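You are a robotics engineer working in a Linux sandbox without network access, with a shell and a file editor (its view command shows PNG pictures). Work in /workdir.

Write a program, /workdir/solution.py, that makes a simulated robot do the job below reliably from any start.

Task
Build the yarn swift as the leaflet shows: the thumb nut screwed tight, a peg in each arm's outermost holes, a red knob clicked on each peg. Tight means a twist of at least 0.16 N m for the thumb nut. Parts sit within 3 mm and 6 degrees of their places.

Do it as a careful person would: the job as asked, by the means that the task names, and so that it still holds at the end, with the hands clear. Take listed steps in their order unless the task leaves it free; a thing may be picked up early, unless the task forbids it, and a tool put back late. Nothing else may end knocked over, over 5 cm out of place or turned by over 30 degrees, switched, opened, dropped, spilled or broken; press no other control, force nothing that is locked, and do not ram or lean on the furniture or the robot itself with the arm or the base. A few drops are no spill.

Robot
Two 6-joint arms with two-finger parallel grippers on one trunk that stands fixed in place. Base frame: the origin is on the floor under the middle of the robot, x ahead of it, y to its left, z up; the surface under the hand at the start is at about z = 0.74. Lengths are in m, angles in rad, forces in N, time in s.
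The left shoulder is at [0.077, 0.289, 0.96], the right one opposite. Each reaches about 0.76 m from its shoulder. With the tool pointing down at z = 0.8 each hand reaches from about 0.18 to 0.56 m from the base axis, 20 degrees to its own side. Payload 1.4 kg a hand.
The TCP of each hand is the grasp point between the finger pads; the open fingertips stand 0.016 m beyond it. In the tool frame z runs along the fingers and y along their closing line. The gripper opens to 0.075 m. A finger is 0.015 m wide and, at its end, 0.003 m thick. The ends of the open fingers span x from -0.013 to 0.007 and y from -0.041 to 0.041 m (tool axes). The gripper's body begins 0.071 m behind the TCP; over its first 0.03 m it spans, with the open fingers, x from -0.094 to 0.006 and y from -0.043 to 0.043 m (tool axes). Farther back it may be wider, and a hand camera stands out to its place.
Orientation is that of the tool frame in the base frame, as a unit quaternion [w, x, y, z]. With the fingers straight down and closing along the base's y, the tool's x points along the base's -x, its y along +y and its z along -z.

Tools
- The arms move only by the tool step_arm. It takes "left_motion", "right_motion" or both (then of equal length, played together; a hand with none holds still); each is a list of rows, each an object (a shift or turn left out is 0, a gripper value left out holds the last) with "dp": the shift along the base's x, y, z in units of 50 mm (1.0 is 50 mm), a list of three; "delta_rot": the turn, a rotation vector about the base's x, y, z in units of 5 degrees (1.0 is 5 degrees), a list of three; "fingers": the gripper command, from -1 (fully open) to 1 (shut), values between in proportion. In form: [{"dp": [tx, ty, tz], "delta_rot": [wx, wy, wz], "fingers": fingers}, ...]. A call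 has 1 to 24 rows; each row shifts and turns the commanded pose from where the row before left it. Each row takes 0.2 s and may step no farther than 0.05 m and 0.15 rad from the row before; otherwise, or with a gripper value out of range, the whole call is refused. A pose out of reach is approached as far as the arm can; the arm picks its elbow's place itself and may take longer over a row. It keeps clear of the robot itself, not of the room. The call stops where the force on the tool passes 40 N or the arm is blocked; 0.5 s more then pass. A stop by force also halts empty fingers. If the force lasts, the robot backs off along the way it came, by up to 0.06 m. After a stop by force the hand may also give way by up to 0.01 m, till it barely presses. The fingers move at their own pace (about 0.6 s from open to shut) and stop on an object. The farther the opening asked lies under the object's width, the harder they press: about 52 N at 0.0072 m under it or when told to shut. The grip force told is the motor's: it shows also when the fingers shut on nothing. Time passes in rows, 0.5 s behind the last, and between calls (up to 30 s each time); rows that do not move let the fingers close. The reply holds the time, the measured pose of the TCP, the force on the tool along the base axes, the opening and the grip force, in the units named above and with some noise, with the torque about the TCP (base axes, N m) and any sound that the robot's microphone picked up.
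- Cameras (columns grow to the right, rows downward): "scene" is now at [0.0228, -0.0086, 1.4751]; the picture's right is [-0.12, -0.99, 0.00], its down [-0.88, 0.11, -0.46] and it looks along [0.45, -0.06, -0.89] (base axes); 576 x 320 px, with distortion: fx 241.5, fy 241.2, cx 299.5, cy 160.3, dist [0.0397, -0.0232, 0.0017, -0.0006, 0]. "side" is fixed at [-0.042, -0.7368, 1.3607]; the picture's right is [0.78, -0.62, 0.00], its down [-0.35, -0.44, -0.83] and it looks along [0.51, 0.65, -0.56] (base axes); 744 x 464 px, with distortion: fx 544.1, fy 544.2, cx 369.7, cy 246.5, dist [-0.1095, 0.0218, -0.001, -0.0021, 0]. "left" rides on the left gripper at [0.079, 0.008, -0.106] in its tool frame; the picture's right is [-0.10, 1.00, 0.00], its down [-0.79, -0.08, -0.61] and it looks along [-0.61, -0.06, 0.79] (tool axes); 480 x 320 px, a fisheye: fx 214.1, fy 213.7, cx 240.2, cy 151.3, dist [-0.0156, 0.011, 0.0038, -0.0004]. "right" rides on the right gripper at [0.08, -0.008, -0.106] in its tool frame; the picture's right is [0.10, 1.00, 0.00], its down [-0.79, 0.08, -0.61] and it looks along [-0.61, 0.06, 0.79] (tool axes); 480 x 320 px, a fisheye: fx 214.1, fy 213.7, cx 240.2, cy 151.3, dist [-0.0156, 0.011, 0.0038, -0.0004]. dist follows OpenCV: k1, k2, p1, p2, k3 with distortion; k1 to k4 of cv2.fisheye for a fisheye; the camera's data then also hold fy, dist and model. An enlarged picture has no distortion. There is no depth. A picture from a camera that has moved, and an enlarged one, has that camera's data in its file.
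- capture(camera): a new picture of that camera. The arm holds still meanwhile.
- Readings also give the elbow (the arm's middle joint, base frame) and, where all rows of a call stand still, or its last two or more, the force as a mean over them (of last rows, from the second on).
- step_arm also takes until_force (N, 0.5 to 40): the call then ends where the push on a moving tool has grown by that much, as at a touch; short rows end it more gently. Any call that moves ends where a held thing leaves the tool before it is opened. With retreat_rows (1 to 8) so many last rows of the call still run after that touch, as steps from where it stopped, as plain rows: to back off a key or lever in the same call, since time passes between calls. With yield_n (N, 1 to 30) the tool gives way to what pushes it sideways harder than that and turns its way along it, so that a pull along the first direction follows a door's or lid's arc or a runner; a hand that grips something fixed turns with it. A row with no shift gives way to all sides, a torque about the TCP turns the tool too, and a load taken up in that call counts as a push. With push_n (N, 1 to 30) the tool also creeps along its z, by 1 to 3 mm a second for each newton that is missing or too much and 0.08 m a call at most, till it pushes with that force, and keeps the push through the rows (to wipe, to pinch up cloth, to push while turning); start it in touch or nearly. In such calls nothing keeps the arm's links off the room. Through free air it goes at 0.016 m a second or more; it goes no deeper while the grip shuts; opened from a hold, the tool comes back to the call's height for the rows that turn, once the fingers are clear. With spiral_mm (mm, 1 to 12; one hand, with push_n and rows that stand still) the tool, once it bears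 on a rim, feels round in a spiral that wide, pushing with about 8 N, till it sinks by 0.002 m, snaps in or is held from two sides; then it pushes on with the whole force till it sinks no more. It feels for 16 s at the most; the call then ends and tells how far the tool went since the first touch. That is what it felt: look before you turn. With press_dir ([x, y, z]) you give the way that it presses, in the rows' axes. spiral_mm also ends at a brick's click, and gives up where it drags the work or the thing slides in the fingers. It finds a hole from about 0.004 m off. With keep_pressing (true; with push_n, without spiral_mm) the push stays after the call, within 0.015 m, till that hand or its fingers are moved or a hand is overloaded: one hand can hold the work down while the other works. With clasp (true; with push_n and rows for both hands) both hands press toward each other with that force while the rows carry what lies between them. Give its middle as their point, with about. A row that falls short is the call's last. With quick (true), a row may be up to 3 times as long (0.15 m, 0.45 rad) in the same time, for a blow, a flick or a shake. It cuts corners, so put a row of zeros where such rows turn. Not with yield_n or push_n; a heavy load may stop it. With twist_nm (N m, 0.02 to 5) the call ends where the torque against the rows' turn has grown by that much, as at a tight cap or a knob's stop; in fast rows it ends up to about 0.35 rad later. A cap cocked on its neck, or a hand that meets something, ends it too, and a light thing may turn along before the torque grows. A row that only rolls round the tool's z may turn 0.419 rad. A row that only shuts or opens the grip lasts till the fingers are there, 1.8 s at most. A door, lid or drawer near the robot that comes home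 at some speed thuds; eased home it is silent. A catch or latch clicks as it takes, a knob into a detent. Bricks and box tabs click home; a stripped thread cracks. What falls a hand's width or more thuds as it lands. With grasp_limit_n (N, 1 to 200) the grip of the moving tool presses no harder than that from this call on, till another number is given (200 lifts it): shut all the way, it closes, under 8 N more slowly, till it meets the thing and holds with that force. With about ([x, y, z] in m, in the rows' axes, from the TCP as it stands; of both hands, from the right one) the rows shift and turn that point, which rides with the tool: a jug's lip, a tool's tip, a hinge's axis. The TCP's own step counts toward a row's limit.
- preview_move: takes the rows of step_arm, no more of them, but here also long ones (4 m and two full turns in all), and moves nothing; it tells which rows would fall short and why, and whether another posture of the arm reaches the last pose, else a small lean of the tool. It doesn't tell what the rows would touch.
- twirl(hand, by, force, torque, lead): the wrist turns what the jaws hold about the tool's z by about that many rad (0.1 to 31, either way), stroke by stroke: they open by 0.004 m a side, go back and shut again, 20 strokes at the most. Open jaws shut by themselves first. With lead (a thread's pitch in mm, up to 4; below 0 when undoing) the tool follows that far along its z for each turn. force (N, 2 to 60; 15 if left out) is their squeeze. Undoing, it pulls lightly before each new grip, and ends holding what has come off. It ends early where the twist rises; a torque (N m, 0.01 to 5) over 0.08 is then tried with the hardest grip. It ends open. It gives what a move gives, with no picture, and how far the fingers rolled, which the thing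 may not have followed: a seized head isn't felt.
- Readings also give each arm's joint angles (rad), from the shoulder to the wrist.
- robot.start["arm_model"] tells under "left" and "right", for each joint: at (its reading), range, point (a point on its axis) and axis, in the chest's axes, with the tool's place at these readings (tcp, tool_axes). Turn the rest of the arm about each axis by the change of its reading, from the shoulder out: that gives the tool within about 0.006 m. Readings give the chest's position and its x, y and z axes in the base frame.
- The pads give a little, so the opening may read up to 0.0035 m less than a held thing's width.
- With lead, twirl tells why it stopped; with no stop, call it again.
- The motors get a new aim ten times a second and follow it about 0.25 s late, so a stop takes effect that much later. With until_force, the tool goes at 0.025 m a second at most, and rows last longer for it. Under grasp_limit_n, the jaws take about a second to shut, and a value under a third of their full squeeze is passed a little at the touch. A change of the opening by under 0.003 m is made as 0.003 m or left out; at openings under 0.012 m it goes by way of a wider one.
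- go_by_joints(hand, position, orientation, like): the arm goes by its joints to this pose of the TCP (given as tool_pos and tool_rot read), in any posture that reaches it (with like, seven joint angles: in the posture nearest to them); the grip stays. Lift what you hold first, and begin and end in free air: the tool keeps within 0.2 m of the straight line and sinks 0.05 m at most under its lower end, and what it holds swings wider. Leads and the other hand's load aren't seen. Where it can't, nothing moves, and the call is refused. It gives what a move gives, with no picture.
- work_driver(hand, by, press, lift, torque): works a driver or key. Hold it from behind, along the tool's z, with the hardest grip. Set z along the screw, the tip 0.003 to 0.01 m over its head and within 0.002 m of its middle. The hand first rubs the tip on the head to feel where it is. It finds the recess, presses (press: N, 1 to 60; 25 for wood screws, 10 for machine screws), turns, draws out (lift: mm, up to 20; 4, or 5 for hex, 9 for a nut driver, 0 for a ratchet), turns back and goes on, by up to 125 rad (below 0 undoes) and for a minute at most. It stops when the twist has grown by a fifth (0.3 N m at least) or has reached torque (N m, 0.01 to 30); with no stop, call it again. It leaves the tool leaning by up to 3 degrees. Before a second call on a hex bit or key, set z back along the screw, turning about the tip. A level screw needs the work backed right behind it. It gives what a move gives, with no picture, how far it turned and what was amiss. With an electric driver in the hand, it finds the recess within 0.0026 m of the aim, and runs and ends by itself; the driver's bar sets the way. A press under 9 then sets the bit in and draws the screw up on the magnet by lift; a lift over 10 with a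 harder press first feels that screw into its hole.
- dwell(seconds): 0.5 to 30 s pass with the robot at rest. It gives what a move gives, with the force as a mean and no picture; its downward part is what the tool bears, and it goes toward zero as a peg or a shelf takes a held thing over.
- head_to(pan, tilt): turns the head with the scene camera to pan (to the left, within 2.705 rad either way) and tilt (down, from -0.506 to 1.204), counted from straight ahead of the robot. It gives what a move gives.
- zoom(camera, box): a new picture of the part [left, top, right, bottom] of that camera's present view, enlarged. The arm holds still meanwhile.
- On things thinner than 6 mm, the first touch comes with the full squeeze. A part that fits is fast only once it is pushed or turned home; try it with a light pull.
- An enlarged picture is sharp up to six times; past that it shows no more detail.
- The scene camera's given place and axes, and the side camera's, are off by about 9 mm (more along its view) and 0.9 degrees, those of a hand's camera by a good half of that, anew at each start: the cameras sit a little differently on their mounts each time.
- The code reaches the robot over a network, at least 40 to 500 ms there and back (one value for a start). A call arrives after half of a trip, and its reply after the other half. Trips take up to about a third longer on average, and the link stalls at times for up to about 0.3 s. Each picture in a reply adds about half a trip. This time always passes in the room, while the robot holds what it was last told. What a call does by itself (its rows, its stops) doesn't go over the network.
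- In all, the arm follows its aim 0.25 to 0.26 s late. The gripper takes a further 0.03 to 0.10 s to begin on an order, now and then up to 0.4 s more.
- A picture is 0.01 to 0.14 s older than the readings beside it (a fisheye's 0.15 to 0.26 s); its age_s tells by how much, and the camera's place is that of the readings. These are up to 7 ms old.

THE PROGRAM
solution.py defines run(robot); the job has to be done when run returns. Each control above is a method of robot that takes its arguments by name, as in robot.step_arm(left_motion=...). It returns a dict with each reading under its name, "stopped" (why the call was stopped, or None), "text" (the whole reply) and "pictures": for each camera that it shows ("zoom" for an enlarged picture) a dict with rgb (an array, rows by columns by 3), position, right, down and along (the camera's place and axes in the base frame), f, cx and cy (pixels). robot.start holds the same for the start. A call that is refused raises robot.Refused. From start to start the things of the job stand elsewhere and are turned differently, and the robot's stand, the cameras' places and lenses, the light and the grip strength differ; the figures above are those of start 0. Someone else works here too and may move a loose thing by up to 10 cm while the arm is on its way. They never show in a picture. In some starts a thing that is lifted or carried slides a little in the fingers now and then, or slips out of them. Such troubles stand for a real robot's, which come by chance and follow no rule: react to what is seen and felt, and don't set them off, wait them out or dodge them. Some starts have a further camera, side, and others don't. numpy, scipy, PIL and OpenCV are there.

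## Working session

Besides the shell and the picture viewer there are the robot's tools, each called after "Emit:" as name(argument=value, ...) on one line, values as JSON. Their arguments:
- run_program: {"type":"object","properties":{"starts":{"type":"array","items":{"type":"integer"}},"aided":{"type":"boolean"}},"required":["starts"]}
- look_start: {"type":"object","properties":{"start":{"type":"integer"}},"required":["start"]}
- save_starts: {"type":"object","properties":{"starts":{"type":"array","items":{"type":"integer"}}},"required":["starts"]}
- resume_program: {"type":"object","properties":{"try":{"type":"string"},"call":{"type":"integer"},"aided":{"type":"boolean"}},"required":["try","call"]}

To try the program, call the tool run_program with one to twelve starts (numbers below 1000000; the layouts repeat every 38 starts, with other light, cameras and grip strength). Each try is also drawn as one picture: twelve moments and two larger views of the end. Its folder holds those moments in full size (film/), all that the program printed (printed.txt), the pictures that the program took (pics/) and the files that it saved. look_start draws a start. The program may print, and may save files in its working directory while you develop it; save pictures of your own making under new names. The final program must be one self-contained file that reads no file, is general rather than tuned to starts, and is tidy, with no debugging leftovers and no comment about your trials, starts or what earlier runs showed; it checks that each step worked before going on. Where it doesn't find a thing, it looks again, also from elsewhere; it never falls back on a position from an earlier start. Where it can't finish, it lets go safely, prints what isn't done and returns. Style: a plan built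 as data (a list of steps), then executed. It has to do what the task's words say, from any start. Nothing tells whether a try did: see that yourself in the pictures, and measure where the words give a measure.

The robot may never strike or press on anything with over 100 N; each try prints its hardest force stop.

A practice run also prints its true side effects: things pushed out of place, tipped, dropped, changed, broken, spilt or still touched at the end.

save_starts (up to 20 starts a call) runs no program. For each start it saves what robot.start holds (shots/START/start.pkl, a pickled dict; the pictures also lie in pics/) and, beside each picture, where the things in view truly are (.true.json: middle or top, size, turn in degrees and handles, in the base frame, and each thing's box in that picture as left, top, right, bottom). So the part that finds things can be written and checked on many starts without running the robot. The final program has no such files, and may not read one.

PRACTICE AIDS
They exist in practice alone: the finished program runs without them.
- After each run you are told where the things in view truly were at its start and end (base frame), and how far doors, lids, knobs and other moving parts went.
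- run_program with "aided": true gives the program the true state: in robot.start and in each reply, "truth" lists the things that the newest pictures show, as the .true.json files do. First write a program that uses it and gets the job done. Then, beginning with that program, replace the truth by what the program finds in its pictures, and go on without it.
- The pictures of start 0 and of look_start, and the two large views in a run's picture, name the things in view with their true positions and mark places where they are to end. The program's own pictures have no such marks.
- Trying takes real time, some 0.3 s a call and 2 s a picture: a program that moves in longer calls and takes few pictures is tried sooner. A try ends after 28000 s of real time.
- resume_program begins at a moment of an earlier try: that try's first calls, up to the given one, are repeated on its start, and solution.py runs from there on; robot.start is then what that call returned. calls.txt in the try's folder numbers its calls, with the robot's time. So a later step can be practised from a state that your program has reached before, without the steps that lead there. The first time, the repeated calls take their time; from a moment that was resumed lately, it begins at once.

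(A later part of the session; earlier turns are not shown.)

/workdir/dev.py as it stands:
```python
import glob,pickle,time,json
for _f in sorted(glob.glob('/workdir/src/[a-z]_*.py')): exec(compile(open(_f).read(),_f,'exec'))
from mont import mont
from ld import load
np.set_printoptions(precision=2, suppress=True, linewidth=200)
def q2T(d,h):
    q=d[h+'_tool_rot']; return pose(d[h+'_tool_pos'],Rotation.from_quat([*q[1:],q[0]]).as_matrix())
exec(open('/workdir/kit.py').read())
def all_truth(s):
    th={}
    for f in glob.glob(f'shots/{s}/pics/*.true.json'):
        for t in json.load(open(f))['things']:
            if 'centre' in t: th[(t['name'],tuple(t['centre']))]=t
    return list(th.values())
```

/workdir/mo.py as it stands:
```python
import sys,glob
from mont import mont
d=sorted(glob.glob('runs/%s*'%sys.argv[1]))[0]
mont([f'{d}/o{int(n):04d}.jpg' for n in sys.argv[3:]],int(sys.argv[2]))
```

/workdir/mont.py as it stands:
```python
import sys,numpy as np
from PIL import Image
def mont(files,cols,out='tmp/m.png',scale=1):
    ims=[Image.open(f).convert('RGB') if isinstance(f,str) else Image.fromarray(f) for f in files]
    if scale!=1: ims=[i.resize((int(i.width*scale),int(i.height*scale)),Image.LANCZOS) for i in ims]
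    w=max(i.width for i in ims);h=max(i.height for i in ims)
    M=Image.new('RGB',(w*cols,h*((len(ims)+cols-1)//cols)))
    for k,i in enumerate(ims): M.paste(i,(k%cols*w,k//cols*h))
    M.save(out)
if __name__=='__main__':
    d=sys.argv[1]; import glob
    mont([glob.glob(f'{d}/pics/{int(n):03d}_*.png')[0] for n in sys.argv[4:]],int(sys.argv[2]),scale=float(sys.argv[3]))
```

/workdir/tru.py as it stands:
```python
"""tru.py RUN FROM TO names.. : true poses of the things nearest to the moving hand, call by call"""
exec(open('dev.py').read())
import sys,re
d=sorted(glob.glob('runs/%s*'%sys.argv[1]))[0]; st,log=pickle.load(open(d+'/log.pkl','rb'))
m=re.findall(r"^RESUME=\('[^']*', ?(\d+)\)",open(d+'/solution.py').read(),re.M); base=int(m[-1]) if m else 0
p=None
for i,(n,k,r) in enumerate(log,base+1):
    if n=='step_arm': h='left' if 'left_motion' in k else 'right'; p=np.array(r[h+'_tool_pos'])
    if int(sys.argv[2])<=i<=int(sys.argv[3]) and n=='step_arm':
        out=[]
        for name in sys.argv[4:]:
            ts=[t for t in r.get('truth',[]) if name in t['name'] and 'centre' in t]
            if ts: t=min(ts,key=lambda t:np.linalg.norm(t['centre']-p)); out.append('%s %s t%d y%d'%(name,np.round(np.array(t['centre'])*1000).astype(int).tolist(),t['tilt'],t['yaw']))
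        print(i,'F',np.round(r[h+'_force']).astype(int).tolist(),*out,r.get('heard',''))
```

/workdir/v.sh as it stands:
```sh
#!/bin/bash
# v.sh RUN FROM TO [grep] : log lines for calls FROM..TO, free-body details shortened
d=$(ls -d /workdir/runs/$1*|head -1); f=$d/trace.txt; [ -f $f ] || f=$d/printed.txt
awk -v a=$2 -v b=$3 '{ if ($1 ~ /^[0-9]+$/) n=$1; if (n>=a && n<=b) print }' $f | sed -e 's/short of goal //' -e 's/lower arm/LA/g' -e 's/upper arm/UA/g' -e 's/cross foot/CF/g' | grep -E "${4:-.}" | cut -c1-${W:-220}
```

```bash
cd /workdir && python3 tru.py 039_start10 34 84 "cross foot" | cut -c1-150; python3 slip.py 039_start10 039_start5 039_start9 039_start11 039_start4 039_start3 039_start2 039_start12 | grep -v "\[\]$" | cut -c1-260; python3 mo.py 039_start10 1 69 79
```

```text
34 F [0, 0, 1] cross foot [555, 245, 758] t180 y-88 
35 F [-1, 0, 1] cross foot [555, 245, 758] t180 y-88 
38 F [-2, 1, 2] cross foot [555, 245, 758] t180 y-88 
39 F [4, 1, 0] cross foot [555, 245, 758] t180 y-88 
40 F [3, 1, 0] cross foot [566, 244, 758] t180 y-90 
41 F [-3, 0, -1] cross foot [566, 244, 758] t180 y-90 
42 F [-3, -1, 0] cross foot [565, 244, 758] t180 y-90 
43 F [0, 0, -2] cross foot [565, 244, 758] t180 y-90 
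44 F [3, 1, 2] cross foot [565, 244, 758] t180 y-90 
48 F [-8, 2, 0] cross foot [565, 244, 758] t180 y-90 
51 F [-8, 1, 0] cross foot [565, 244, 758] t180 y-90 
54 F [-1, 0, 2] cross foot [565, 244, 758] t180 y-90 
55 F [1, 0, 2] cross foot [565, 244, 758] t180 y-90 
56 F [3, -2, 2] cross foot [563, 244, 758] t180 y-91 
57 F [0, 0, -3] cross foot [557, 246, 779] t178 y-91 
58 F [7, -4, -2] cross foot [433, 5, 851] t176 y65 
59 F [5, -3, -2] cross foot [438, -3, 851] t176 y75 
62 F [-5, 4, 0] cross foot [439, -27, 840] t174 y75 
63 F [-4, 3, -3] cross foot [447, -30, 847] t172 y75 
64 F [-5, 4, -1] cross foot [442, -27, 844] t173 y75 
65 F [-5, 4, 0] cross foot [441, -27, 841] t174 y75 
66 F [1, -2, 0] cross foot [444, -29, 841] t173 y75 
67 F [2, -2, -1] cross foot [443, -29, 841] t173 y74 
70 F [2, -1, -2] cross foot [443, -28, 841] t173 y75 
73 F [-3, 3, 0] cross foot [442, -27, 835] t174 y75 
74 F [0, 0, 1] cross foot [443, -27, 823] t174 y75 
75 F [0, -1, 1] cross foot [443, -27, 807] t174 y75 
76 F [-2, 1, 0] cross foot [443, -27, 789] t174 y75 
77 F [-3, 2, 1] cross foot [443, -27, 773] t174 y75 
80 F [-1, 0, 3] cross foot [443, -27, 762] t174 y75 
81 F [-2, 0, 9] cross foot [443, -27, 762] t174 y75 
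82 F [-2, 2, -1] cross foot [443, -27, 763] t174 y75 
83 F [1, -1, -4] cross foot [444, -25, 849] t175 y75 
runs/039_start10
  20 left swift foot 4 up in tool [-0.32  0.01 -0.95] start [-46.   9.   2.] [(1, [1, -2, 1], 1), (2, [-5, 3, 1], 1)]
  55 left cross foot 115 up in tool [ 0.    0.13 -0.99] start [23. -3. 25.] [(1, [-1, -1, 2], -2), (2, [-10, 8, 0], -2), (3, [-1, -2, 0], 0), (11, [-1, -1, -2], 1), (14, [-2, -1, 1], 0), (15, [2, 0, 0], 0), (18, [-3, 0, 3], 0), (19, [4, 1, 1], 1), (20, [-4, -2
runs/039_start5
  18 right swift foot 4 up in tool [-0.13  0.   -0.99] start [ 34.  -2. -32.] [(2, [-2, 0, -1], 0)]
  34 left cross foot 19 up in tool [-0.27  0.03 -0.96] start [-32.  -1.  19.] [(2, [2, 1, 3], 0)]
  69 right swift spacer 14 up in tool [-0.33  0.03 -0.94] start [-2. -1.  5.] [(1, [0, 2, 1], 1), (2, [0, 0, -3], -1)]
  97 right thrust washer 10 up in tool [-0.33  0.02 -0.94] start [ 0.  1. 10.] [(2, [-1, 0, -3], 0)]
  123 left swift arm 9 up in tool [-0.5   0.24 -0.83] start [32. -6.  2.] [(2, [1, 7, 3], -3), (3, [-1, 0, -2], 0), (7, [1, 0, 2], 0), (8, [-1, -1, -2], 0)]
  147 right swift arm 15 up in tool [-0.13  0.17 -0.98] start [26. -2.  6.] [(1, [-1, -1, 3], 2), (2, [-3, 3, 0], -1)]
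  183 left thumb nut 4 up in tool [-0.23  0.02 -0.97] start [ 8.  2. 12.] [(2, [-3, -1, -2], 0)]
  201 right thumb nut 10 up in tool [-0.47  0.04 -0.88] start [ 2.  0. 11.] [(1, [0, 0, 2], 0), (2, [-1, 2, -5], 0)]
  230 right thumb nut 5 up in tool [-0.01  0.03 -1.  ] start [-3. -2. 10.] [(2, [3, 5, 1], 1), (3, [0, -2, -2], -1)]
  241 right thumb nut 4 up in tool [-0.03  0.03 -1.  ] start [-2. -3. 11.] [(1, [2, 5, 1], 0), (2, [3, -3, -1], 0)]
  250 right thumb nut 4 up in tool [-0.02  0.02 -1.  ] start [-3. -2. 12.] [(1, [0, 5, 1], 0), (2, [4, -4, -2], 0)]
  259 right thumb nut 4 up in tool [-0.02  0.02 -1.  ] start [-3. -2. 12.] [(1, [0, 4, -1], 0), (2, [3, -3, 0], 0)]
  267 right thumb nut 4 up in tool [-0.03  0.02 -1.  ] start [-3. -3. 13.] [(1, [0, 5, -1], 0), (2, [4, -2, 0], 0)]
  275 right thumb nut 4 up in tool [-0.02  0.02 -1.  ] start [-3. -3. 14.] [(1, [1, 5, -1], 0), (2, [4, -3, -1], 0)]
  283 right thumb nut 4 up in tool [-0.02  0.02 -1.  ] start [-4. -3. 12.] [(1, [0, 6, 0], 0), (2, [4, -4, -2], 0), (3, [-2, 0, 1], 0)]
  293 right thumb nut 10 up in tool [-0.03  0.02 -1.  ] start [-2. -3. 12.] [(2, [-1, 2, 0], 0), (5, [2, 0, 0], 0)]
  309 right thumb nut 10 up in tool [-0.02  0.03 -1.  ] start [-1. -3. 11.] [(2, [-1, 2, 1], 1), (4, [1, 2, 0], 0), (5, [2, 0, 2], 0)]
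  325 right thumb nut 5 up in tool [-0.02  0.03 -1.  ] start [-2. -3. 10.] [(2, [-2, 2, 1], 1), (4, [0, 1, 2], 0)]
  347 right swift peg 28 up in tool [-0.19  0.01 -0.98] start [ 1. -1. 12.] [(24, [1, 2, 0], 2), (27, [0, -2, 1], -4)]
  399 right swift peg 15 up in tool [-0.32  0.01 -0.95] start [ 3. -2. 15.] [(2, [-3, 4, 2], 1), (12, [0, 1, -2], 0)]
  435 right swift peg 16 up in tool [-0.57  0.   -0.82] start [ 6.  1. 13.] [(2, [-2, 2, 2], 0), (10, [-1, 0, -2], 1), (12, [2, 0, 0], 3), (15, [3, -1, 1], -5)]
  479 right swift peg 18 up in tool [-0.32  0.02 -0.95] start [ 6. -2. 14.] [(17, [1, -2, 1], -4)]
  516 right peg knob 39 up in tool [-0.06 -0.01 -1.  ] start [ 0. -2. 10.] [(2, [-2, 4, -1], 1), (23, [-1, 0, -2], 22), (30, [0, -4, -1], 5), (31, [0, 1, 3], 32), (36, [1, -1, -3], -33), (37, [2, 2, -3], -12)]
  593 right peg knob 14 up in tool [-0.31  0.01 -0.95] start [-0. -1.  8.] [(2, [-3, 4, 3], -1), (8, [-1, -2, 0], 2), (9, [0, 4, -1], 1), (12, [4, -2, 2], 0)]
  624 right peg knob 70 up in tool [-0.04  0.   -1.  ] start [ 3. -2.  6.] [(2, [-4, 3, -1], 2), (15, [2, -2, 0], -4), (16, [-4, 1, -2], -34), (20, [2, 0, 0], -4), (28, [-4, 0, 1], 9), (29, [2, 0, 1], -2), (30, [-2, 0, -1], 0), (38, [3, 1, 0], -3), (39, [1, -2
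runs/039_start9
  18 right peg knob 4 up in tool [-0.14 -0.08 -0.99] start [19. -3. 13.] [(2, [-14, 2, -4], 1)]
  35 left cross foot 19 up in tool [ 0.02  0.   -1.  ] start [28. -1. 11.] [(11, [1, 1, 2], 0), (14, [3, 1, 0], 1), (15, [-2, 0, -1], 1)]
  68 left swift spacer 12 up in tool [-0.21  0.02 -0.98] start [-1. -0. -0.] [(2, [1, -2, 2], 0)]
  100 left thrust washer 12 up in tool [-0.2   0.01 -0.98] start [ 2.  1. 10.] [(2, [0, -2, 2], 0)]
  129 right swift arm 22 up in tool [-0.11 -0.08 -0.99] start [33.  6. 11.] [(1, [-1, 0, 3], -1), (2, [4, -12, -3], 1), (8, [0, -1, -2], -1), (11, [-1, 3, 2], 0), (12, [0, -1, -2], 1), (13, [0, 0, 2], 0), (20, [2, -1, 2], 1), (21, [0, -1, -2], 1)]
runs/039_start11
  33 right peg knob 4 up in tool [ 0.15  0.01 -0.99] start [-3.  1. 11.] [(1, [0, 2, 1], 0), (2, [-4, -6, 0], -30)]
  52 left cross foot 11 up in tool [ 0.1   0.02 -1.  ] start [32.  0. 11.] [(2, [-15, 1, 4], -1), (6, [-2, 1, 2], 1)]
  78 left swift spacer 4 up in tool [ 0.09  0.06 -0.99] start [-2. 10.  5.] [(2, [7, -6, -5], -22)]
  94 left swift spacer 12 up in tool [-0.38  0.   -0.92] start [1. 2. 2.] [(1, [0, -2, 1], 0), (2, [2, 6, 3], 0)]
  123 right thrust washer 15 up in tool [-0.34  0.02 -0.94] start [-0.  6. 12.] [(2, [-1, -1, -4], -1), (13, [1, -2, 0], -4)]
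  152 left swift arm 11 up in tool [-0.44  0.03 -0.9 ] start [29.  0.  1.] [(1, [0, -1, 3], 2), (2, [3, 6, 4], -1), (4, [0, 2, 0], 0), (7, [-1, 1, -2], 1), (9, [2, 0, 1], -1), (10, [-1, 1, -2], -1)]
  205 right thumb nut 9 up in tool [-0.34  0.03 -0.94] start [-1.  4. 18.] [(1, [0, 2, 1], 1), (2, [1, -2, -7], -1)]
  232 right thumb nut 5 up in tool [-0.06  0.03 -1.  ] start [-0. -1. 12.] [(1, [-2, 0, 0], 0), (2, [2, 4, 2], 0), (3, [1, -2, -2], 0)]
  241 right thumb nut 4 up in tool [-0.06  0.02 -1.  ] start [-1. -1. 10.] [(1, [0, 5, 2], 0), (2, [3, -3, -2], 0)]
  249 right thumb nut 4 up in tool [-0.05  0.02 -1.  ] start [-2. -1. 12.] [(1, [0, 5, 2], 0), (2, [3, -3, -2], 0)]
  259 right thumb nut 4 up in tool [-0.05  0.03 -1.  ] start [-1. -1. 11.] [(1, [-1, 4, 1], 0), (2, [3, -2, 0], 0)]
  268 right thumb nut 4 up in tool [-0.05  0.02 -1.  ] start [-2. -0. 13.] [(1, [-1, 3, 1], 0), (2, [3, -2, -1], 0)]
  277 right thumb nut 4 up in tool [-0.06  0.02 -1.  ] start [-1. -1. 13.] [(1, [-1, 5, 1], 0), (2, [4, -2, -2], 0)]
  286 right thumb nut 4 up in tool [-0.05  0.02 -1.  ] start [-2. -0. 10.] [(1, [-1, 4, 3], 0), (2, [3, -2, -2], 0)]
  296 right thumb nut 10 up in tool [-0.05  0.02 -1.  ] start [-2. -1. 13.] [(4, [1, 2, 1], -1), (5, [2, -1, 0], 0)]
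  312 right thumb nut 10 up in tool [-0.05  0.03 -1.  ] start [-1. -1. 10.] [(2, [0, 2, 1], 0), (3, [2, 1, 1], 0), (5, [2, 0, 1], 0)]
  327 right thumb nut 6 up in tool [-0.04  0.02 -1.  ] start [-1. -1. 13.] [(1, [-2, 0, -1], 0), (2, [-1, 2, 1], 0), (5, [0, -1, 2], 0)]
  351 right swift peg 17 up in tool [-0.17  0.02 -0.98] start [ 1. -2. 14.] [(1, [1, 1, 2], 0), (2, [-3, 6, 3], 1), (4, [0, 2, 0], -1), (14, [0, -2, -1], 3), (16, [1, 1, 2], -4)]
  391 right swift peg 15 up in tool [-0.31 -0.   -0.95] start [ 3. -1. 11.] [(2, [-1, 4, 0], 0), (14, [1, -3, 1], -4)]
  426 right swift peg 13 up in tool [-0.44  0.   -0.9 ] start [ 4. -1.  9.] [(2, [-1, 6, 4], 0), (9, [0, -3, 1], 2), (11, [-1, 2, -1], 1), (12, [2, 1, 2], -5)]
  469 right swift peg 26 up in tool [-0.03  0.03 -1.  ] start [-0. -1. 14.] [(2, [-2, 4, 2], 1)]
runs/039_start4
  18 right swift foot 4 up in tool [ 0.02 -0.01 -1.  ] start [ 37.   1. -27.] [(3, [2, 0, 0], 0)]
  50 left cross foot 11 up in tool [ 0.09 -0.03 -1.  ] start [24.  6.  7.] [(2, [-2, -5, 9], 1), (7, [2, 1, -1], 1), (8, [-2, -1, -1], 0), (9, [3, 1, 1], 0)]
  78 right swift spacer 12 up in tool [-0.22  0.02 -0.98] start [ 1. -0.  7.] [(1, [0, 2, 1], 1), (2, [-1, -1, -5], -1)]
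  110 right thrust washer 12 up in tool [-0.22  0.02 -0.98] start [ 2.  0. 12.] [(2, [-1, 1, -3], 0), (6, [0, 0, 2], 0)]
  137 left swift arm 14 up in tool [-0.46  0.07 -0.88] start [23.  1.  4.] [(2, [2, 0, 5], -2), (4, [1, 3, 1], 0)]
  166 right swift arm 16 up in tool [-0.14 -0.01 -0.99] start [27.  1.  5.] [(3, [0, 2, 0], -1)]
  196 right thumb nut 10 up in tool [-0.35  0.01 -0.94] start [ 2.  0. 13.] [(2, [-2, 0, -4], 0)]
  300 right thumb nut 10 up in tool [-0.03 -0.01 -1.  ] start [ 0.  1. 12.] [(8, [-2, 1, 0], 1)]
  316 right thumb nut 6 up in tool [-0.03  0.   -1.  ] start [ 0.  1. 12.] [(2, [-2, 0, 0], 1), (5, [0, 0, 2], 0)]
  368 right swift peg 24 up in tool [-0.2  -0.   -0.98] start [ 1. -1. 12.] [(2, [0, 3, 0], 0), (7, [0, 0, 2], 0), (20, [0, 2, 1], 4), (23, [1, -2, 2], -4)]
  413 right swift peg 12 up in tool [-0.46 -0.01 -0.89] start [ 5. -0. 16.] [(1, [2, 1, 1], 1), (2, [-1, 2, 0], -1), (10, [-1, 2, -1], 0), (11, [3, 0, 1], -5)]
  437 right swift peg 19 up in tool [-0.    0.04 -1.  ] start [-4. -2. 47.] [(1, [0, 2, -2], 1), (2, [-6, -1, 0], 9), (4, [-1, -2, 0], -1), (5, [-3, -1, -3], 7), (6, [-4, 5, -4], 10), (7, [-1, -3, 1], 0), (10, [0, -2, -1], -1), (11, [-3, 2, -3], 5), (13, [0, -
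  472 right swift peg 59 up in tool [-0.2  -0.   -0.98] start [ 2. -1. 16.] [(2, [-1, 2, -1], 0), (38, [-1, 3, 0], 1), (41, [1, -2, 0], 9)]
  584 right swift peg 4 up in tool [-0.37 -0.01 -0.93] start [-8.  0. 12.] [(2, [1, 0, 3], 0)]
  600 right swift peg 40 up in tool [-0.54  0.01 -0.84] start [-3. -0. 19.] [(2, [-6, 0, -6], -88), (36, [1, 2, 2], 5), (39, [-2, 1, 3], -5)]
  664 right peg knob 14 up in tool [-0.08  0.01 -1.  ] start [ 0. -1.  7.] [(2, [0, 2, 2], -1), (9, [-1, 2, -1], 0), (12, [0, -2, 1], 0)]
  695 right peg knob 15 up in tool [-0.07  0.   -1.  ] start [ 0.  0. 10.] [(8, [0, -2, 0], -1)]
  735 right peg knob 16 up in tool [-0.06  0.   -1.  ] start [-3. -0.  6.] [(2, [0, 2, 1], 0)]
  775 right peg knob 24 up in tool [-0.07 -0.01 -1.  ] start [-2.  0.  8.] [(19, [1, 2, -2], 1), (22, [0, -2, 1], 1)]
runs/039_start3
  19 right swift foot 4 up in tool [-0.14  0.   -0.99] start [ 28.   1. -32.] [(2, [2, -2, 0], -1), (3, [-1, 3, -2], -1)]
  36 left cross foot 18 up in tool [-0.45  0.09 -0.89] start [-30.  -0.  31.] [(2, [0, 3, -1], 1)]
  69 right swift spacer 14 up in tool [-0.36  0.01 -0.93] start [ 4. -3.  5.] [(2, [1, 3, -1], 0)]
  98 right thrust washer 15 up in tool [-0.49 -0.   -0.87] start [ 4. -3. 10.] [(2, [-1, 2, -2], 1), (12, [-2, 3, 0], 25), (13, [-2, 2, 2], 7)]
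  134 right thrust washer 12 up in tool [-0.22 -0.01 -0.98] start [ 1.  1. 14.] [(2, [-1, -2, 0], 0), (11, [0, 1, -2], 0)]
  161 left swift arm 10 up in tool [-0.56  0.26 -0.78] start [-23.  -3.  39.] [(1, [3, -1, 3], 3), (2, [2, 6, -2], -5), (3, [-2, 0, -1], 0), (4, [2, 0, 1], 0), (5, [-2, 1, -1], 0)]
  186 right swift arm 8 up in tool [-0.14 -0.26 -0.96] start [30.  2.  9.] [(1, [1, 1, 5], -5), (2, [-2, -3, -2], 4), (4, [0, -2, -1], 0), (7, [-2, 1, -1], -175)]
  209 left thumb nut 9 up in tool [-0.61 -0.03 -0.79] start [ 4.  1. 15.] [(1, [1, -2, 2], 0), (2, [1, 3, -1], 0), (6, [2, 0, 2], -1), (7, [-3, 0, -2], 0), (8, [2, 0, 2], 0)]
  235 right thumb nut 5 up in tool [-0.01 -0.02 -1.  ] start [ 2.  3. 12.] [(1, [-1, -2, -2], 0), (2, [-2, 0, 1], 0), (3, [-2, 2, -1], 0)]
  246 right thumb nut 4 up in tool [-0.01 -0.01 -1.  ] start [ 1.  1. 12.] [(2, [-3, 3, -1], 0)]
  254 right thumb nut 4 up in tool [-0.02 -0.01 -1.  ] start [ 2.  2. 13.] [(1, [-1, -3, 0], 0), (2, [-4, 2, -1], 0)]
  263 right thumb nut 4 up in tool [-0.01 -0.02 -1.  ] start [ 2.  2. 12.] [(1, [-1, -3, -1], 0), (2, [-3, 3, 0], 0)]
  272 right thumb nut 4 up in tool [-0.02 -0.01 -1.  ] start [ 1.  3. 13.] [(1, [-2, -3, -1], 0), (2, [-3, 3, 1], 0)]
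  280 right thumb nut 4 up in tool [-0.01 -0.02 -1.  ] start [ 0.  3. 14.] [(1, [-1, -4, -2], 0), (2, [-4, 4, 0], 0)]
  291 right thumb nut 4 up in tool [-0.02 -0.01 -1.  ] start [ 2.  2. 11.] [(1, [-1, -3, 0], 0), (2, [-4, 3, 0], 0)]
  300 right thumb nut 10 up in tool [-0.02 -0.01 -1.  ] start [ 1.  2. 13.] [(1, [1, -2, -3], 0), (8, [-2, 2, 0], 0)]
  315 right thumb nut 10 up in tool [-0.02 -0.02 -1.  ] start [ 0.  3. 14.] [(1, [1, -2, -2], 0), (4, [-1, 1, 2], 0), (8, [-2, 2, 0], 0)]
  331 right thumb nut 5 up in tool [-0.02 -0.01 -1.  ] start [ 3.  3. 12.] [(1, [-1, -2, -2], 0), (2, [-1, -2, 0], 0), (3, [0, -1, -2], 0), (4, [1, 0, 3], 0)]
  352 right swift peg 14 up in tool [-0.35 -0.   -0.94] start [ 5.  1. 14.] [(1, [0, -2, 2], 1), (2, [1, -2, 1], -1), (4, [0, 2, -1], 1), (11, [0, -2, 1], 4), (13, [2, 1, 2], -4)]
  384 right swift peg 11 up in tool [-0.36 -0.01 -0.93] start [ 6. -0. 16.] [(8, [0, 2, 1], 4), (10, [2, -2, 2], -4)]
  412 right swift peg 20 up in tool [-0.6  -0.02 -0.8 ] start [ 8.  1. 16.] [(1, [2, -1, 2], 0), (4, [0, 2, 0], 1), (17, [0, -2, 0], 0), (19, [3, -1, 2], -4)]
  453 right swift peg 17 up in tool [-0.35 -0.   -0.94] start [ 5.  0. 16.] [(2, [-4, -1, 0], 1), (7, [-1, 0, 2], 0)]
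  487 right peg knob 14 up in tool [-0.36 -0.01 -0.93] start [ 4.  1. 10.] [(2, [1, -2, 1], 0), (8, [0, -2, 0], 3), (9, [-1, 3, -1], 0), (12, [4, 0, 2], 0)]
  519 right peg knob 18 up in tool [-0.08 -0.   -1.  ] start [-0. -0.  5.] [(1, [0, 0, 2], 0), (16, [0, -1, 2], 0)]
  557 right peg knob 14 up in tool [-0.36 -0.01 -0.93] start [2. 3. 8.] [(1, [-1, -2, 1], 0), (9, [-2, -3, -1], 0), (12, [3, 1, 3], 0)]
  596 right peg knob 16 up in tool [-0.35 -0.01 -0.94] start [0. 1. 8.] [(2, [2, -3, 1], -1), (10, [0, -3, 0], 4), (11, [-1, 3, -1], 0), (14, [4, -1, 2], 0)]
runs/039_start2
  19 left swift foot 4 up in tool [-0.2  -0.05 -0.98] start [-53. -10. -21.] [(2, [1, -1, -2], -1)]
  38 left cross foot 13 up in tool [-0.01 -0.08 -1.  ] start [20.  3.  7.] [(2, [-8, 3, -1], 0)]
  69 left swift spacer 26 up in tool [-0.13 -0.02 -0.99] start [-4. -7. -2.] [(1, [0, 2, 0], 0), (2, [0, -3, 0], 0)]
  119 left thrust washer 13 up in tool [-0.14 -0.03 -0.99] start [-1. -3.  7.] [(2, [-3, -7, 1], 0), (3, [1, -2, -1], 0)]
  147 left swift arm 14 up in tool [-0.29  0.1  -0.95] start [19.  3. -1.] [(2, [-3, -11, 5], -8)]
  176 right swift arm 19 up in tool [-0.37 -0.17 -0.91] start [29.  0. -1.] [(2, [2, -1, 7], 4), (13, [2, -1, 1], 0)]
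  211 left thumb nut 17 up in tool [ 0.01  0.05 -1.  ] start [-1. -2. 10.] [(2, [-9, -3, 0], 1), (4, [-1, -4, 0], 0)]
  249 left thumb nut 5 up in tool [ 0.02  0.1  -0.99] start [ 9. -0.  8.] [(1, [-2, -5, 0], 0), (2, [-18, 2, 0], 0), (3, [1, 15, -5], 0)]
  259 left thumb nut 4 up in tool [ 0.    0.09 -1.  ] start [ 9. -0.  9.] [(1, [-15, -7, 3], 0), (2, [-3, 19, -7], 0)]
  268 left thumb nut 4 up in tool [ 0.01  0.09 -1.  ] start [10.  0.  8.] [(1, [-16, -7, 3], 0), (2, [-3, 19, -7], 0)]
  276 left thumb nut 4 up in tool [ 0.01  0.09 -1.  ] start [ 9.  0. 10.] [(1, [-15, -7, 2], 0), (2, [-4, 19, -6], 0)]
  285 left thumb nut 4 up in tool [-0.01  0.09 -1.  ] start [ 9.  0. 10.] [(1, [-15, -7, 3], 0), (2, [-4, 19, -6], 0)]
  294 left thumb nut 4 up in tool [-0.01  0.09 -1.  ] start [11.  1. 10.] [(1, [-17, -8, 2], 0), (2, [-3, 19, -7], 0)]
  303 left thumb nut 4 up in tool [ 0.    0.1  -0.99] start [10.  1.  9.] [(1, [-17, -8, 3], 0), (2, [-3, 19, -6], 0)]
  311 left thumb nut 4 up in tool [ 0.    0.09 -1.  ] start [ 9. -0. 10.] [(1, [-16, -6, 3], 0), (2, [-3, 18, -7], 0)]
  321 left thumb nut 10 up in tool [ 0.    0.1  -0.99] start [ 9. -1. 10.] [(1, [-1, -4, 0], 0), (2, [-4, -3, 1], 0), (3, [-5, -1, 0], 0), (4, [-5, 1, -1], 0), (5, [-3, 5, -1], 0), (6, [-1, 6, -1], 0), (7, [2, 6, -2], 0), (8, [0, 3, -1], 0)]
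  339 left thumb nut 7 up in tool [ 0.01  0.1  -0.99] start [9. 1. 8.] [(1, [-3, -5, 0], 0), (2, [-4, -3, 1], 0), (3, [-5, -2, 0], 0), (4, [-5, 1, 0], 0), (5, [-2, 2, -1], 0), (6, [0, -2, 1], 0)]
  363 right swift peg 12 up in tool [-0.2  -0.04 -0.98] start [ 2. -2. 13.] [(2, [1, 3, 3], 0)]
  392 right swift peg 14 up in tool [-0.33 -0.04 -0.94] start [ 1. -2. 12.] [(2, [5, 2, 8], 1), (10, [2, -3, 1], 2), (13, [2, 2, 1], -3)]
  426 right swift peg 13 up in tool [-0.45 -0.02 -0.89] start [ 5. -2. 14.] [(2, [2, 1, 1], 0), (4, [1, 2, 0], 1), (12, [3, -2, 2], -4)]
  464 right swift peg 14 up in tool [-0.33 -0.04 -0.94] start [ 3. -0. 13.] [(2, [4, 0, 8], 1), (10, [1, -3, 2], 3), (13, [1, 2, 1], -4)]
  497 right peg knob 20 up in tool [-0.04 -0.05 -1.  ] start [-0.  1.  8.] [(2, [2, 1, 3], 0), (5, [-1, -1, 2], 0), (14, [2, 1, -1], 3), (15, [-1, -2, -1], 0)]
  537 right peg knob 21 up in tool [-0.46 -0.02 -0.89] start [ 3. -3.  4.] [(1, [0, 1, 2], 1), (2, [4, 3, 7], 0), (15, [1, -1, 2], 2), (16, [-2, 2, -2], 0), (17, [-3, 0, -1], 0), (19, [6, 0, 2], 0)]
  583 right peg knob 18 up in tool [-0.5  -0.04 -0.86] start [2. 1. 9.] [(2, [5, 1, 5], 0), (13, [-3, 2, -2], 0), (16, [5, 1, 1], 0)]
  625 right peg knob 4 up in tool [-0.08 -0.03 -1.  ] start [ 4. -3. 10.] [(2, [-1, 4, -4], -1)]
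  655 right peg knob 35 up in tool [-0.31 -0.02 -0.95] start [-1. -0. 11.] [(1, [-1, 2, 1], 1), (2, [6, 1, 7], -1), (16, [2, -1, 1], 4), (17, [-2, 3, -3], 0), (22, [-3, -1, -2], 0), (23, [8, 1, 3], 1), (30, [1, -2, 1], 2), (31, [-2, 2, -2], -1), (33, [2, 0, 2]
runs/039_start12
  19 left peg knob 4 up in tool [-0.11  0.03 -0.99] start [12.  8.  9.] [(2, [-12, -8, -4], 0)]
  35 left cross foot 14 up in tool [-0.05 -0.03 -1.  ] start [24. -9.  5.] [(2, [-5, 9, 1], 0), (7, [-1, -1, -2], -1), (8, [0, 2, 2], 1), (9, [0, 0, -2], 1)]
  68 left swift spacer 16 up in tool [-0.1   0.05 -0.99] start [-2. -4.  0.] [(1, [1, 0, 2], 0), (2, [5, 9, 1], 1), (7, [1, -1, 2], 0)]
  100 left thrust washer 13 up in tool [-0.25  0.05 -0.97] start [ 3.  3. 11.] [(2, [5, 2, -1], 0), (4, [2, 0, 1], 1), (5, [-1, 2, -1], -1), (10, [-1, 0, -2], -1)]
  128 left swift arm 12 up in tool [-0.19 -0.12 -0.97] start [19. -6.  9.] [(2, [15, 7, -2], -4), (6, [0, 0, 2], 0), (9, [-1, 2, -2], 1), (10, [0, -2, 2], -1), (11, [0, 2, -1], 0)]
  162 right swift arm 15 up in tool [-0.28 -0.15 -0.95] start [-45.  -0.  25.] [(1, [0, 1, 2], 1), (2, [-1, 2, 1], 5), (11, [0, 0, 2], -1), (12, [0, -1, -2], 0)]
  192 left thumb nut 7 up in tool [-0.1   0.04 -0.99] start [ 5.  3. 12.] [(2, [-1, 5, 1], 0), (6, [2, 0, 2], -1)]
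  215 left thumb nut 5 up in tool [-0.01 -0.04 -1.  ] start [-12.  -3.  13.] [(1, [4, 5, -4], 0), (2, [25, -1, 2], 0), (3, [-9, -18, 2], 0)]
  225 left thumb nut 4 up in tool [-0.02 -0.05 -1.  ] start [-14.  -3.  15.] [(1, [21, 11, -3], 0), (2, [-2, -25, 4], 0)]
  234 left thumb nut 4 up in tool [-0.02 -0.05 -1.  ] start [-13.  -3.  14.] [(1, [21, 10, -2], 0), (2, [-2, -25, 4], 0)]
  243 left thumb nut 4 up in tool [-0.02 -0.05 -1.  ] start [-12.  -1.  17.] [(1, [20, 8, -3], 0), (2, [-3, -24, 5], 0)]
  252 left thumb nut 4 up in tool [-0.02 -0.05 -1.  ] start [-13.  -2.  16.] [(1, [21, 8, -2], 0), (2, [-3, -24, 5], 0)]
  261 left thumb nut 4 up in tool [-0.02 -0.05 -1.  ] start [-14.  -4.  15.] [(1, [22, 10, -2], 0), (2, [-1, -26, 4], 0)]
  270 left thumb nut 4 up in tool [-0.02 -0.04 -1.  ] start [-14.  -3.  15.] [(1, [21, 10, -1], 0), (2, [-1, -25, 4], 0)]
  281 left thumb nut 10 up in tool [-0.02 -0.05 -1.  ] start [-14.  -2.  14.] [(1, [5, 4, -4], 0), (2, [2, 5, -1], 0), (3, [8, 2, 1], 0), (4, [7, -2, 1], 0), (5, [6, -6, 2], 0), (6, [2, -8, 1], 0), (7, [-3, -8, 1], 0), (8, [-7, -2, 1], 0)]
  297 left thumb nut 10 up in tool [-0.02 -0.04 -1.  ] start [-14.  -2.  15.] [(1, [4, 4, -2], 0), (2, [3, 5, -1], 0), (3, [7, 2, 0], 0), (4, [7, -2, 1], 0), (5, [6, -5, 2], 0), (6, [1, -8, 1], 0), (7, [-3, -8, 1], 0), (8, [-7, -2, 0], 0)]
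  315 left thumb nut 6 up in tool [-0.02 -0.05 -1.  ] start [-14.  -3.  17.] [(1, [5, 5, -4], 0), (2, [2, 4, -1], 0), (3, [6, 2, 0], 0), (4, [5, 0, -2], 0), (5, [-1, 0, 3], 0)]
  338 right swift peg 13 up in tool [-0.2   0.   -0.98] start [ 4. -2. 14.] [(2, [-2, 3, 2], -1), (4, [0, 2, 0], 1), (9, [1, -2, 0], 6), (11, [-1, 2, 1], 0)]
  370 right swift peg 14 up in tool [-0.45  0.01 -0.9 ] start [ 4. -0. 12.] [(4, [1, 2, 0], 0), (13, [2, -2, 1], -4)]
  402 right swift peg 14 up in tool [-0.56  0.01 -0.83] start [ 4. -0.  8.] [(2, [1, 3, 7], -1), (10, [1, -3, 0], 4), (11, [-2, 2, 0], 0), (13, [4, 0, 2], -4)]
  441 right swift peg 13 up in tool [-0.45 -0.01 -0.9 ] start [ 4.  2. 10.] [(10, [-2, 0, 1], 1), (12, [2, -3, 2], -4)]
  471 right peg knob 15 up in tool [-0.18  0.01 -0.98] start [ 1. -0.  6.] [(2, [-1, 5, 3], 3), (9, [1, -2, -1], 7), (13, [1, 0, 2], 0)]
  506 left peg knob 16 up in tool [-0.1   0.04 -0.99] start [-0. -3.  8.] [(1, [0, 0, 2], 1), (2, [8, 5, 0], 1), (4, [-2, -2, 0], 0), (5, [2, 0, 0], -1), (10, [1, 2, -1], 0), (14, [-1, -2, 1], 0)]
  545 left peg knob 14 up in tool [-0.51  0.07 -0.85] start [22.  8. 10.] [(2, [-19, -6, 2], 1), (8, [2, 0, 0], 5), (9, [-2, 0, -1], 0), (11, [-2, 0, 0], 0), (12, [4, -1, 1], 0)]
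  583 right peg knob 27 up in tool [-0.57  0.   -0.82] start [ 3. -1.  1.] [(2, [1, 6, 6], 0), (18, [1, -3, 0], 3), (19, [-3, 3, -2], 0), (20, [-2, 1, -1], 1), (21, [4, -1, 1], 5), (26, [1, -1, 2], -4)]
```

View /workdir/tmp/m.png

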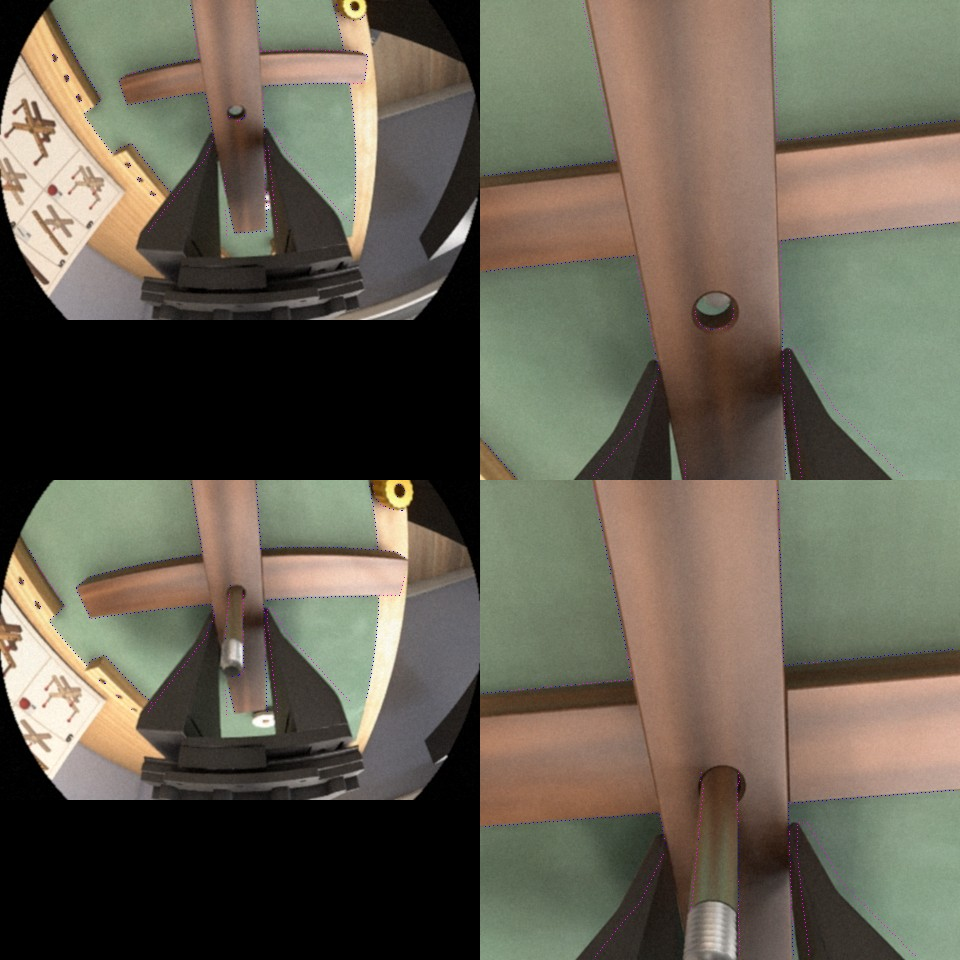

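```bash
cd /workdir && grep -H calibrate runs/03[2-9]*/trace.txt | sed 's/runs\///; s/\/trace.txt//' | cut -c1-150; W=200 ./v.sh 039_start10 0 20 | head -20
```

```text
033_start1:   9   calibrate left [4.7 1.  5.4] mm [-0.23 -0.05  0.11] deg off [-0 20 5 5 1 -3]
033_start1:  13   calibrate right [2.6 2.6 5.5] mm [-0.23  0.05  0.36] deg off [1 12 -1 2 2 3]
034_start18:   9   calibrate left [ 1.8 -2.7 -1.7] mm [-0.32 -0.07 -0.22] deg off [-4.7 -0.5 2.2 -0.3 1.1 1.5]
034_start18:  13   calibrate right [ 2.8 -5.9  2.8] mm [-0.14  0.14  0.1 ] deg off [-1.3 -2.3 2.8 -1.2 -1.0 1.4]
034_start39:   9   calibrate left [ 2.6 -1.7  3.5] mm [0.   0.05 0.28] deg off [-2.1 4.7 2.8 5.0 0.3 -3.1]
034_start39:  13   calibrate right [-1.2 -4.3  5.7] mm [ 0.1  -0.07  0.03] deg off [-2.5 -1.9 -1.5 2.4 2.0 2.7]
034_start46:   9   calibrate left [-0.3 -1.9  4.6] mm [-0.46 -0.09 -0.29] deg off [-9 12 3 -2 -4 2]
034_start46:  13   calibrate right [-5.3 -2.2  0.4] mm [-0.34  0.05 -0.14] deg off [1.3 8.4 2.2 -2.6 0 1.2]
034_start51:   9   calibrate left [-2.8  1.4  5.2] mm [-0.01  0.01 -0.14] deg off [-13 5 4 2 -1 1]
034_start51:  13   calibrate right [-0.  -1.9  0.7] mm [-0.33  0.13  0.08] deg off [-10 3 1 -1 1 2]
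036_start39:   9   calibrate left [ 2.6 -1.6  3.5] mm [0.03 0.07 0.3 ] deg off [-1.8 4.7 2.8 5.0 0.3 -3.1]
036_start39:  13   calibrate right [-1.2 -4.3  5.8] mm [ 0.12 -0.06  0.04] deg off [-2.6 -1.8 -1.7 2.5 2.0 2.7]
036_start44:   9   calibrate left [-0.6  2.8  2. ] mm [-0.1   0.    0.22] deg off [6.7 -3.8 2.0 0.3 1.8 1.6]
036_start44:  13   calibrate right [-1.9 -0.7  5.3] mm [ 0.14 -0.13  0.07] deg off [3.5 -6.3 1.1 0.1 -3.2 -1.1]
036_start51:   9   calibrate left [-2.8  1.5  5.1] mm [-0.02  0.03 -0.13] deg off [-14 6 4 2 -1 1]
036_start51:  13   calibrate right [-0.  -1.9  0.7] mm [-0.33  0.14  0.09] deg off [-9.9 3.0 1.0 -1.3 0.9 2.4]
036_start56:   9   calibrate left [-2.4 -5.   4.7] mm [-0.04 -0.01 -0.08] deg off [0.5 1.2 1.1 -0.1 1.3 0.9]
036_start56:  13   calibrate right [-1.6 -0.3 -0.5] mm [-0.26  0.16  0.09] deg off [1.9 -0.7 2.9 -1.1 -1.0 1.1]
039_start10:   9   calibrate left [-2.5 -2.7  2.2] mm [-0.3  -0.11  0.1 ] deg off [-7.2 -7.3 -9.4 0.7 1.9 0.9]
039_start10:  13   calibrate right [-5.5  4.8  2.6] mm [-0.32  0.08  0.13] deg off [-6.3 -5.7 2.7 -0.4 -2.9 2.1]
039_start11:   9   calibrate left [0.5 0.8 7. ] mm [-0.38 -0.09 -0.41] deg off [-1.1 3.1 0.9 2.4 0.4 0]
039_start11:  13   calibrate right [ 1.7 -1.4  2.8] mm [ 0.11 -0.16 -0.24] deg off [-5.9 -6.1 2.2 -1.3 -2.5 -1.8]
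039_start12:   9   calibrate left [0.1 2.7 1.3] mm [-0.45 -0.16 -0.31] deg off [-22 5 2 -1 2 9]
039_start12:  13   calibrate right [ 2.7 -1.  -2.5] mm [-0.29  0.09  0.11] deg off [-9.0 1.5 1.2 0.1 -1.7 0.5]
039_start2:   9   calibrate left [-2.   2.4 -2.2] mm [-0.26 -0.02  0.13] deg off [13 -14 5 0 -5 -2]
039_start2:  13   calibrate right [ 2.7 -2.5 -7.4] mm [-0.48  0.24  0.34] deg off [6.6 -9.1 -0.6 2.4 0 -0.9]
039_start3:   9   calibrate left [-5.5  0.9  1. ] mm [-0.24 -0.04  0.3 ] deg off [10 0 3 3 -1 -3]
039_start3:  13   calibrate right [ 2.4  1.1 -0.6] mm [-0.27  0.12  0.3 ] deg off [1.8 -0.5 1.6 -0.2 0 -1.9]
039_start4:   9   calibrate left [ 3.2 -1.3 -4.8] mm [-0.4  -0.17  0.34] deg off [-2 14 2 3 -2 -2]
039_start4:  13   calibrate right [ 1.4 -2.3 -4.1] mm [0.03 0.02 0.28] deg off [-7 14 2 -1 -1 -1]
039_start5:   9   calibrate left [2.8 1.6 6. ] mm [-0.19 -0.03  0.33] deg off [-16 10 2 1 2 4]
039_start5:  13   calibrate right [-10.9  -1.    6.3] mm [-0.29  0.04 -0.03] deg off [-9.6 6.6 1.7 0 -1.8 1.8]
039_start9:   9   calibrate left [ 7.7 -2.8  8.4] mm [0.03 0.09 0.07] deg off [6 -18 1 -1 0 0]
039_start9:  13   calibrate right [ 2.6 -2.6  2.8] mm [-0.01  0.04  0.27] deg off [5 -21 -1 2 4 -2]
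   1 survey
   2  travel left [260, 370, 1010] off [-3.9 -2.4 -2.0 -0.9 0.5 -0.4]
   3  travel right [260, -370, 1010] off [3.0 -1.9 -0.4 -0.6 0.1 0.1]
   6  find 0.35 | LA@[610, 176, 749] t0 0.82 E[-15,-9,0]y1t0/0 | CF@[539, 235, 749] t0 0.86 E[-16,-10,0]y1t0/0 | foot@[474, -40, 749] t0 0.92  | UA@[619, -255, 749] t0 0.73 E[-6,-10,0]y1t0/0 
   6  find 0.55 | LA@[614, 179, 749] t0 0.84 E[-11,-6,0]y1t0/0 | CF@[543, 239, 749] t0 0.89 E[-12,-6,0]y0t0/0 | foot@[476, -37, 749] t0 0.89  | UA@[618, -251, 749] t0 0.79 E[-7,-6,0]y1t0/0 | washer@[4
   6  view_from left -0.100 0.220 70
   7   travel left [373, 182, 929] off [0.3 2.6 5.4 0.6 -0.4 0.6]
   9   calibrate left [-2.5 -2.7  2.2] mm [-0.3  -0.11  0.1 ] deg off [-7.2 -7.3 -9.4 0.7 1.9 0.9]
   9  view_from right -0.100 0.220 70
  10   travel left [260, 370, 1010] off [6.7 1.9 -2.5 -0.1 -0.8 -0.4]
  11   travel right [378, -258, 929] off [-1.5 -1.8 5.8 0.4 -0.2 -0.6]
  13   calibrate right [-5.5  4.8  2.6] mm [-0.32  0.08  0.13] deg off [-6.3 -5.7 2.7 -0.4 -2.9 2.1]
#### done: find the parts 13 calls
== checkpoint real 77s call 13
  13 take <c13.6 left foot@[476, -37, 749] pitch 16 along -37 roll 0 tilt 0>
  14  travel right [260, -370, 1010] off [3.3 -2.4 -2.0 0 -0.3 0.7]
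  15  travel left [437, 2, 817] off [1.3 3.3 0.9 0.4 -0.1 0.7]
  15  inspect left foot@[476, -37, 749]
  17   look [7.1 1.4 0.7 0.9 0.4 -0.2] board 0.98 | foot [1.0 -0.7 0 0 0 0.2] 0.93/413 E[-9,-8,0]y1t0/0
  20  trim 2 x [3.0 -5.2 2.8 -0.8 -1.0 0] -> [-0.4 0.5 -1.4 -0.1 -0.1 0] left 0.9
```

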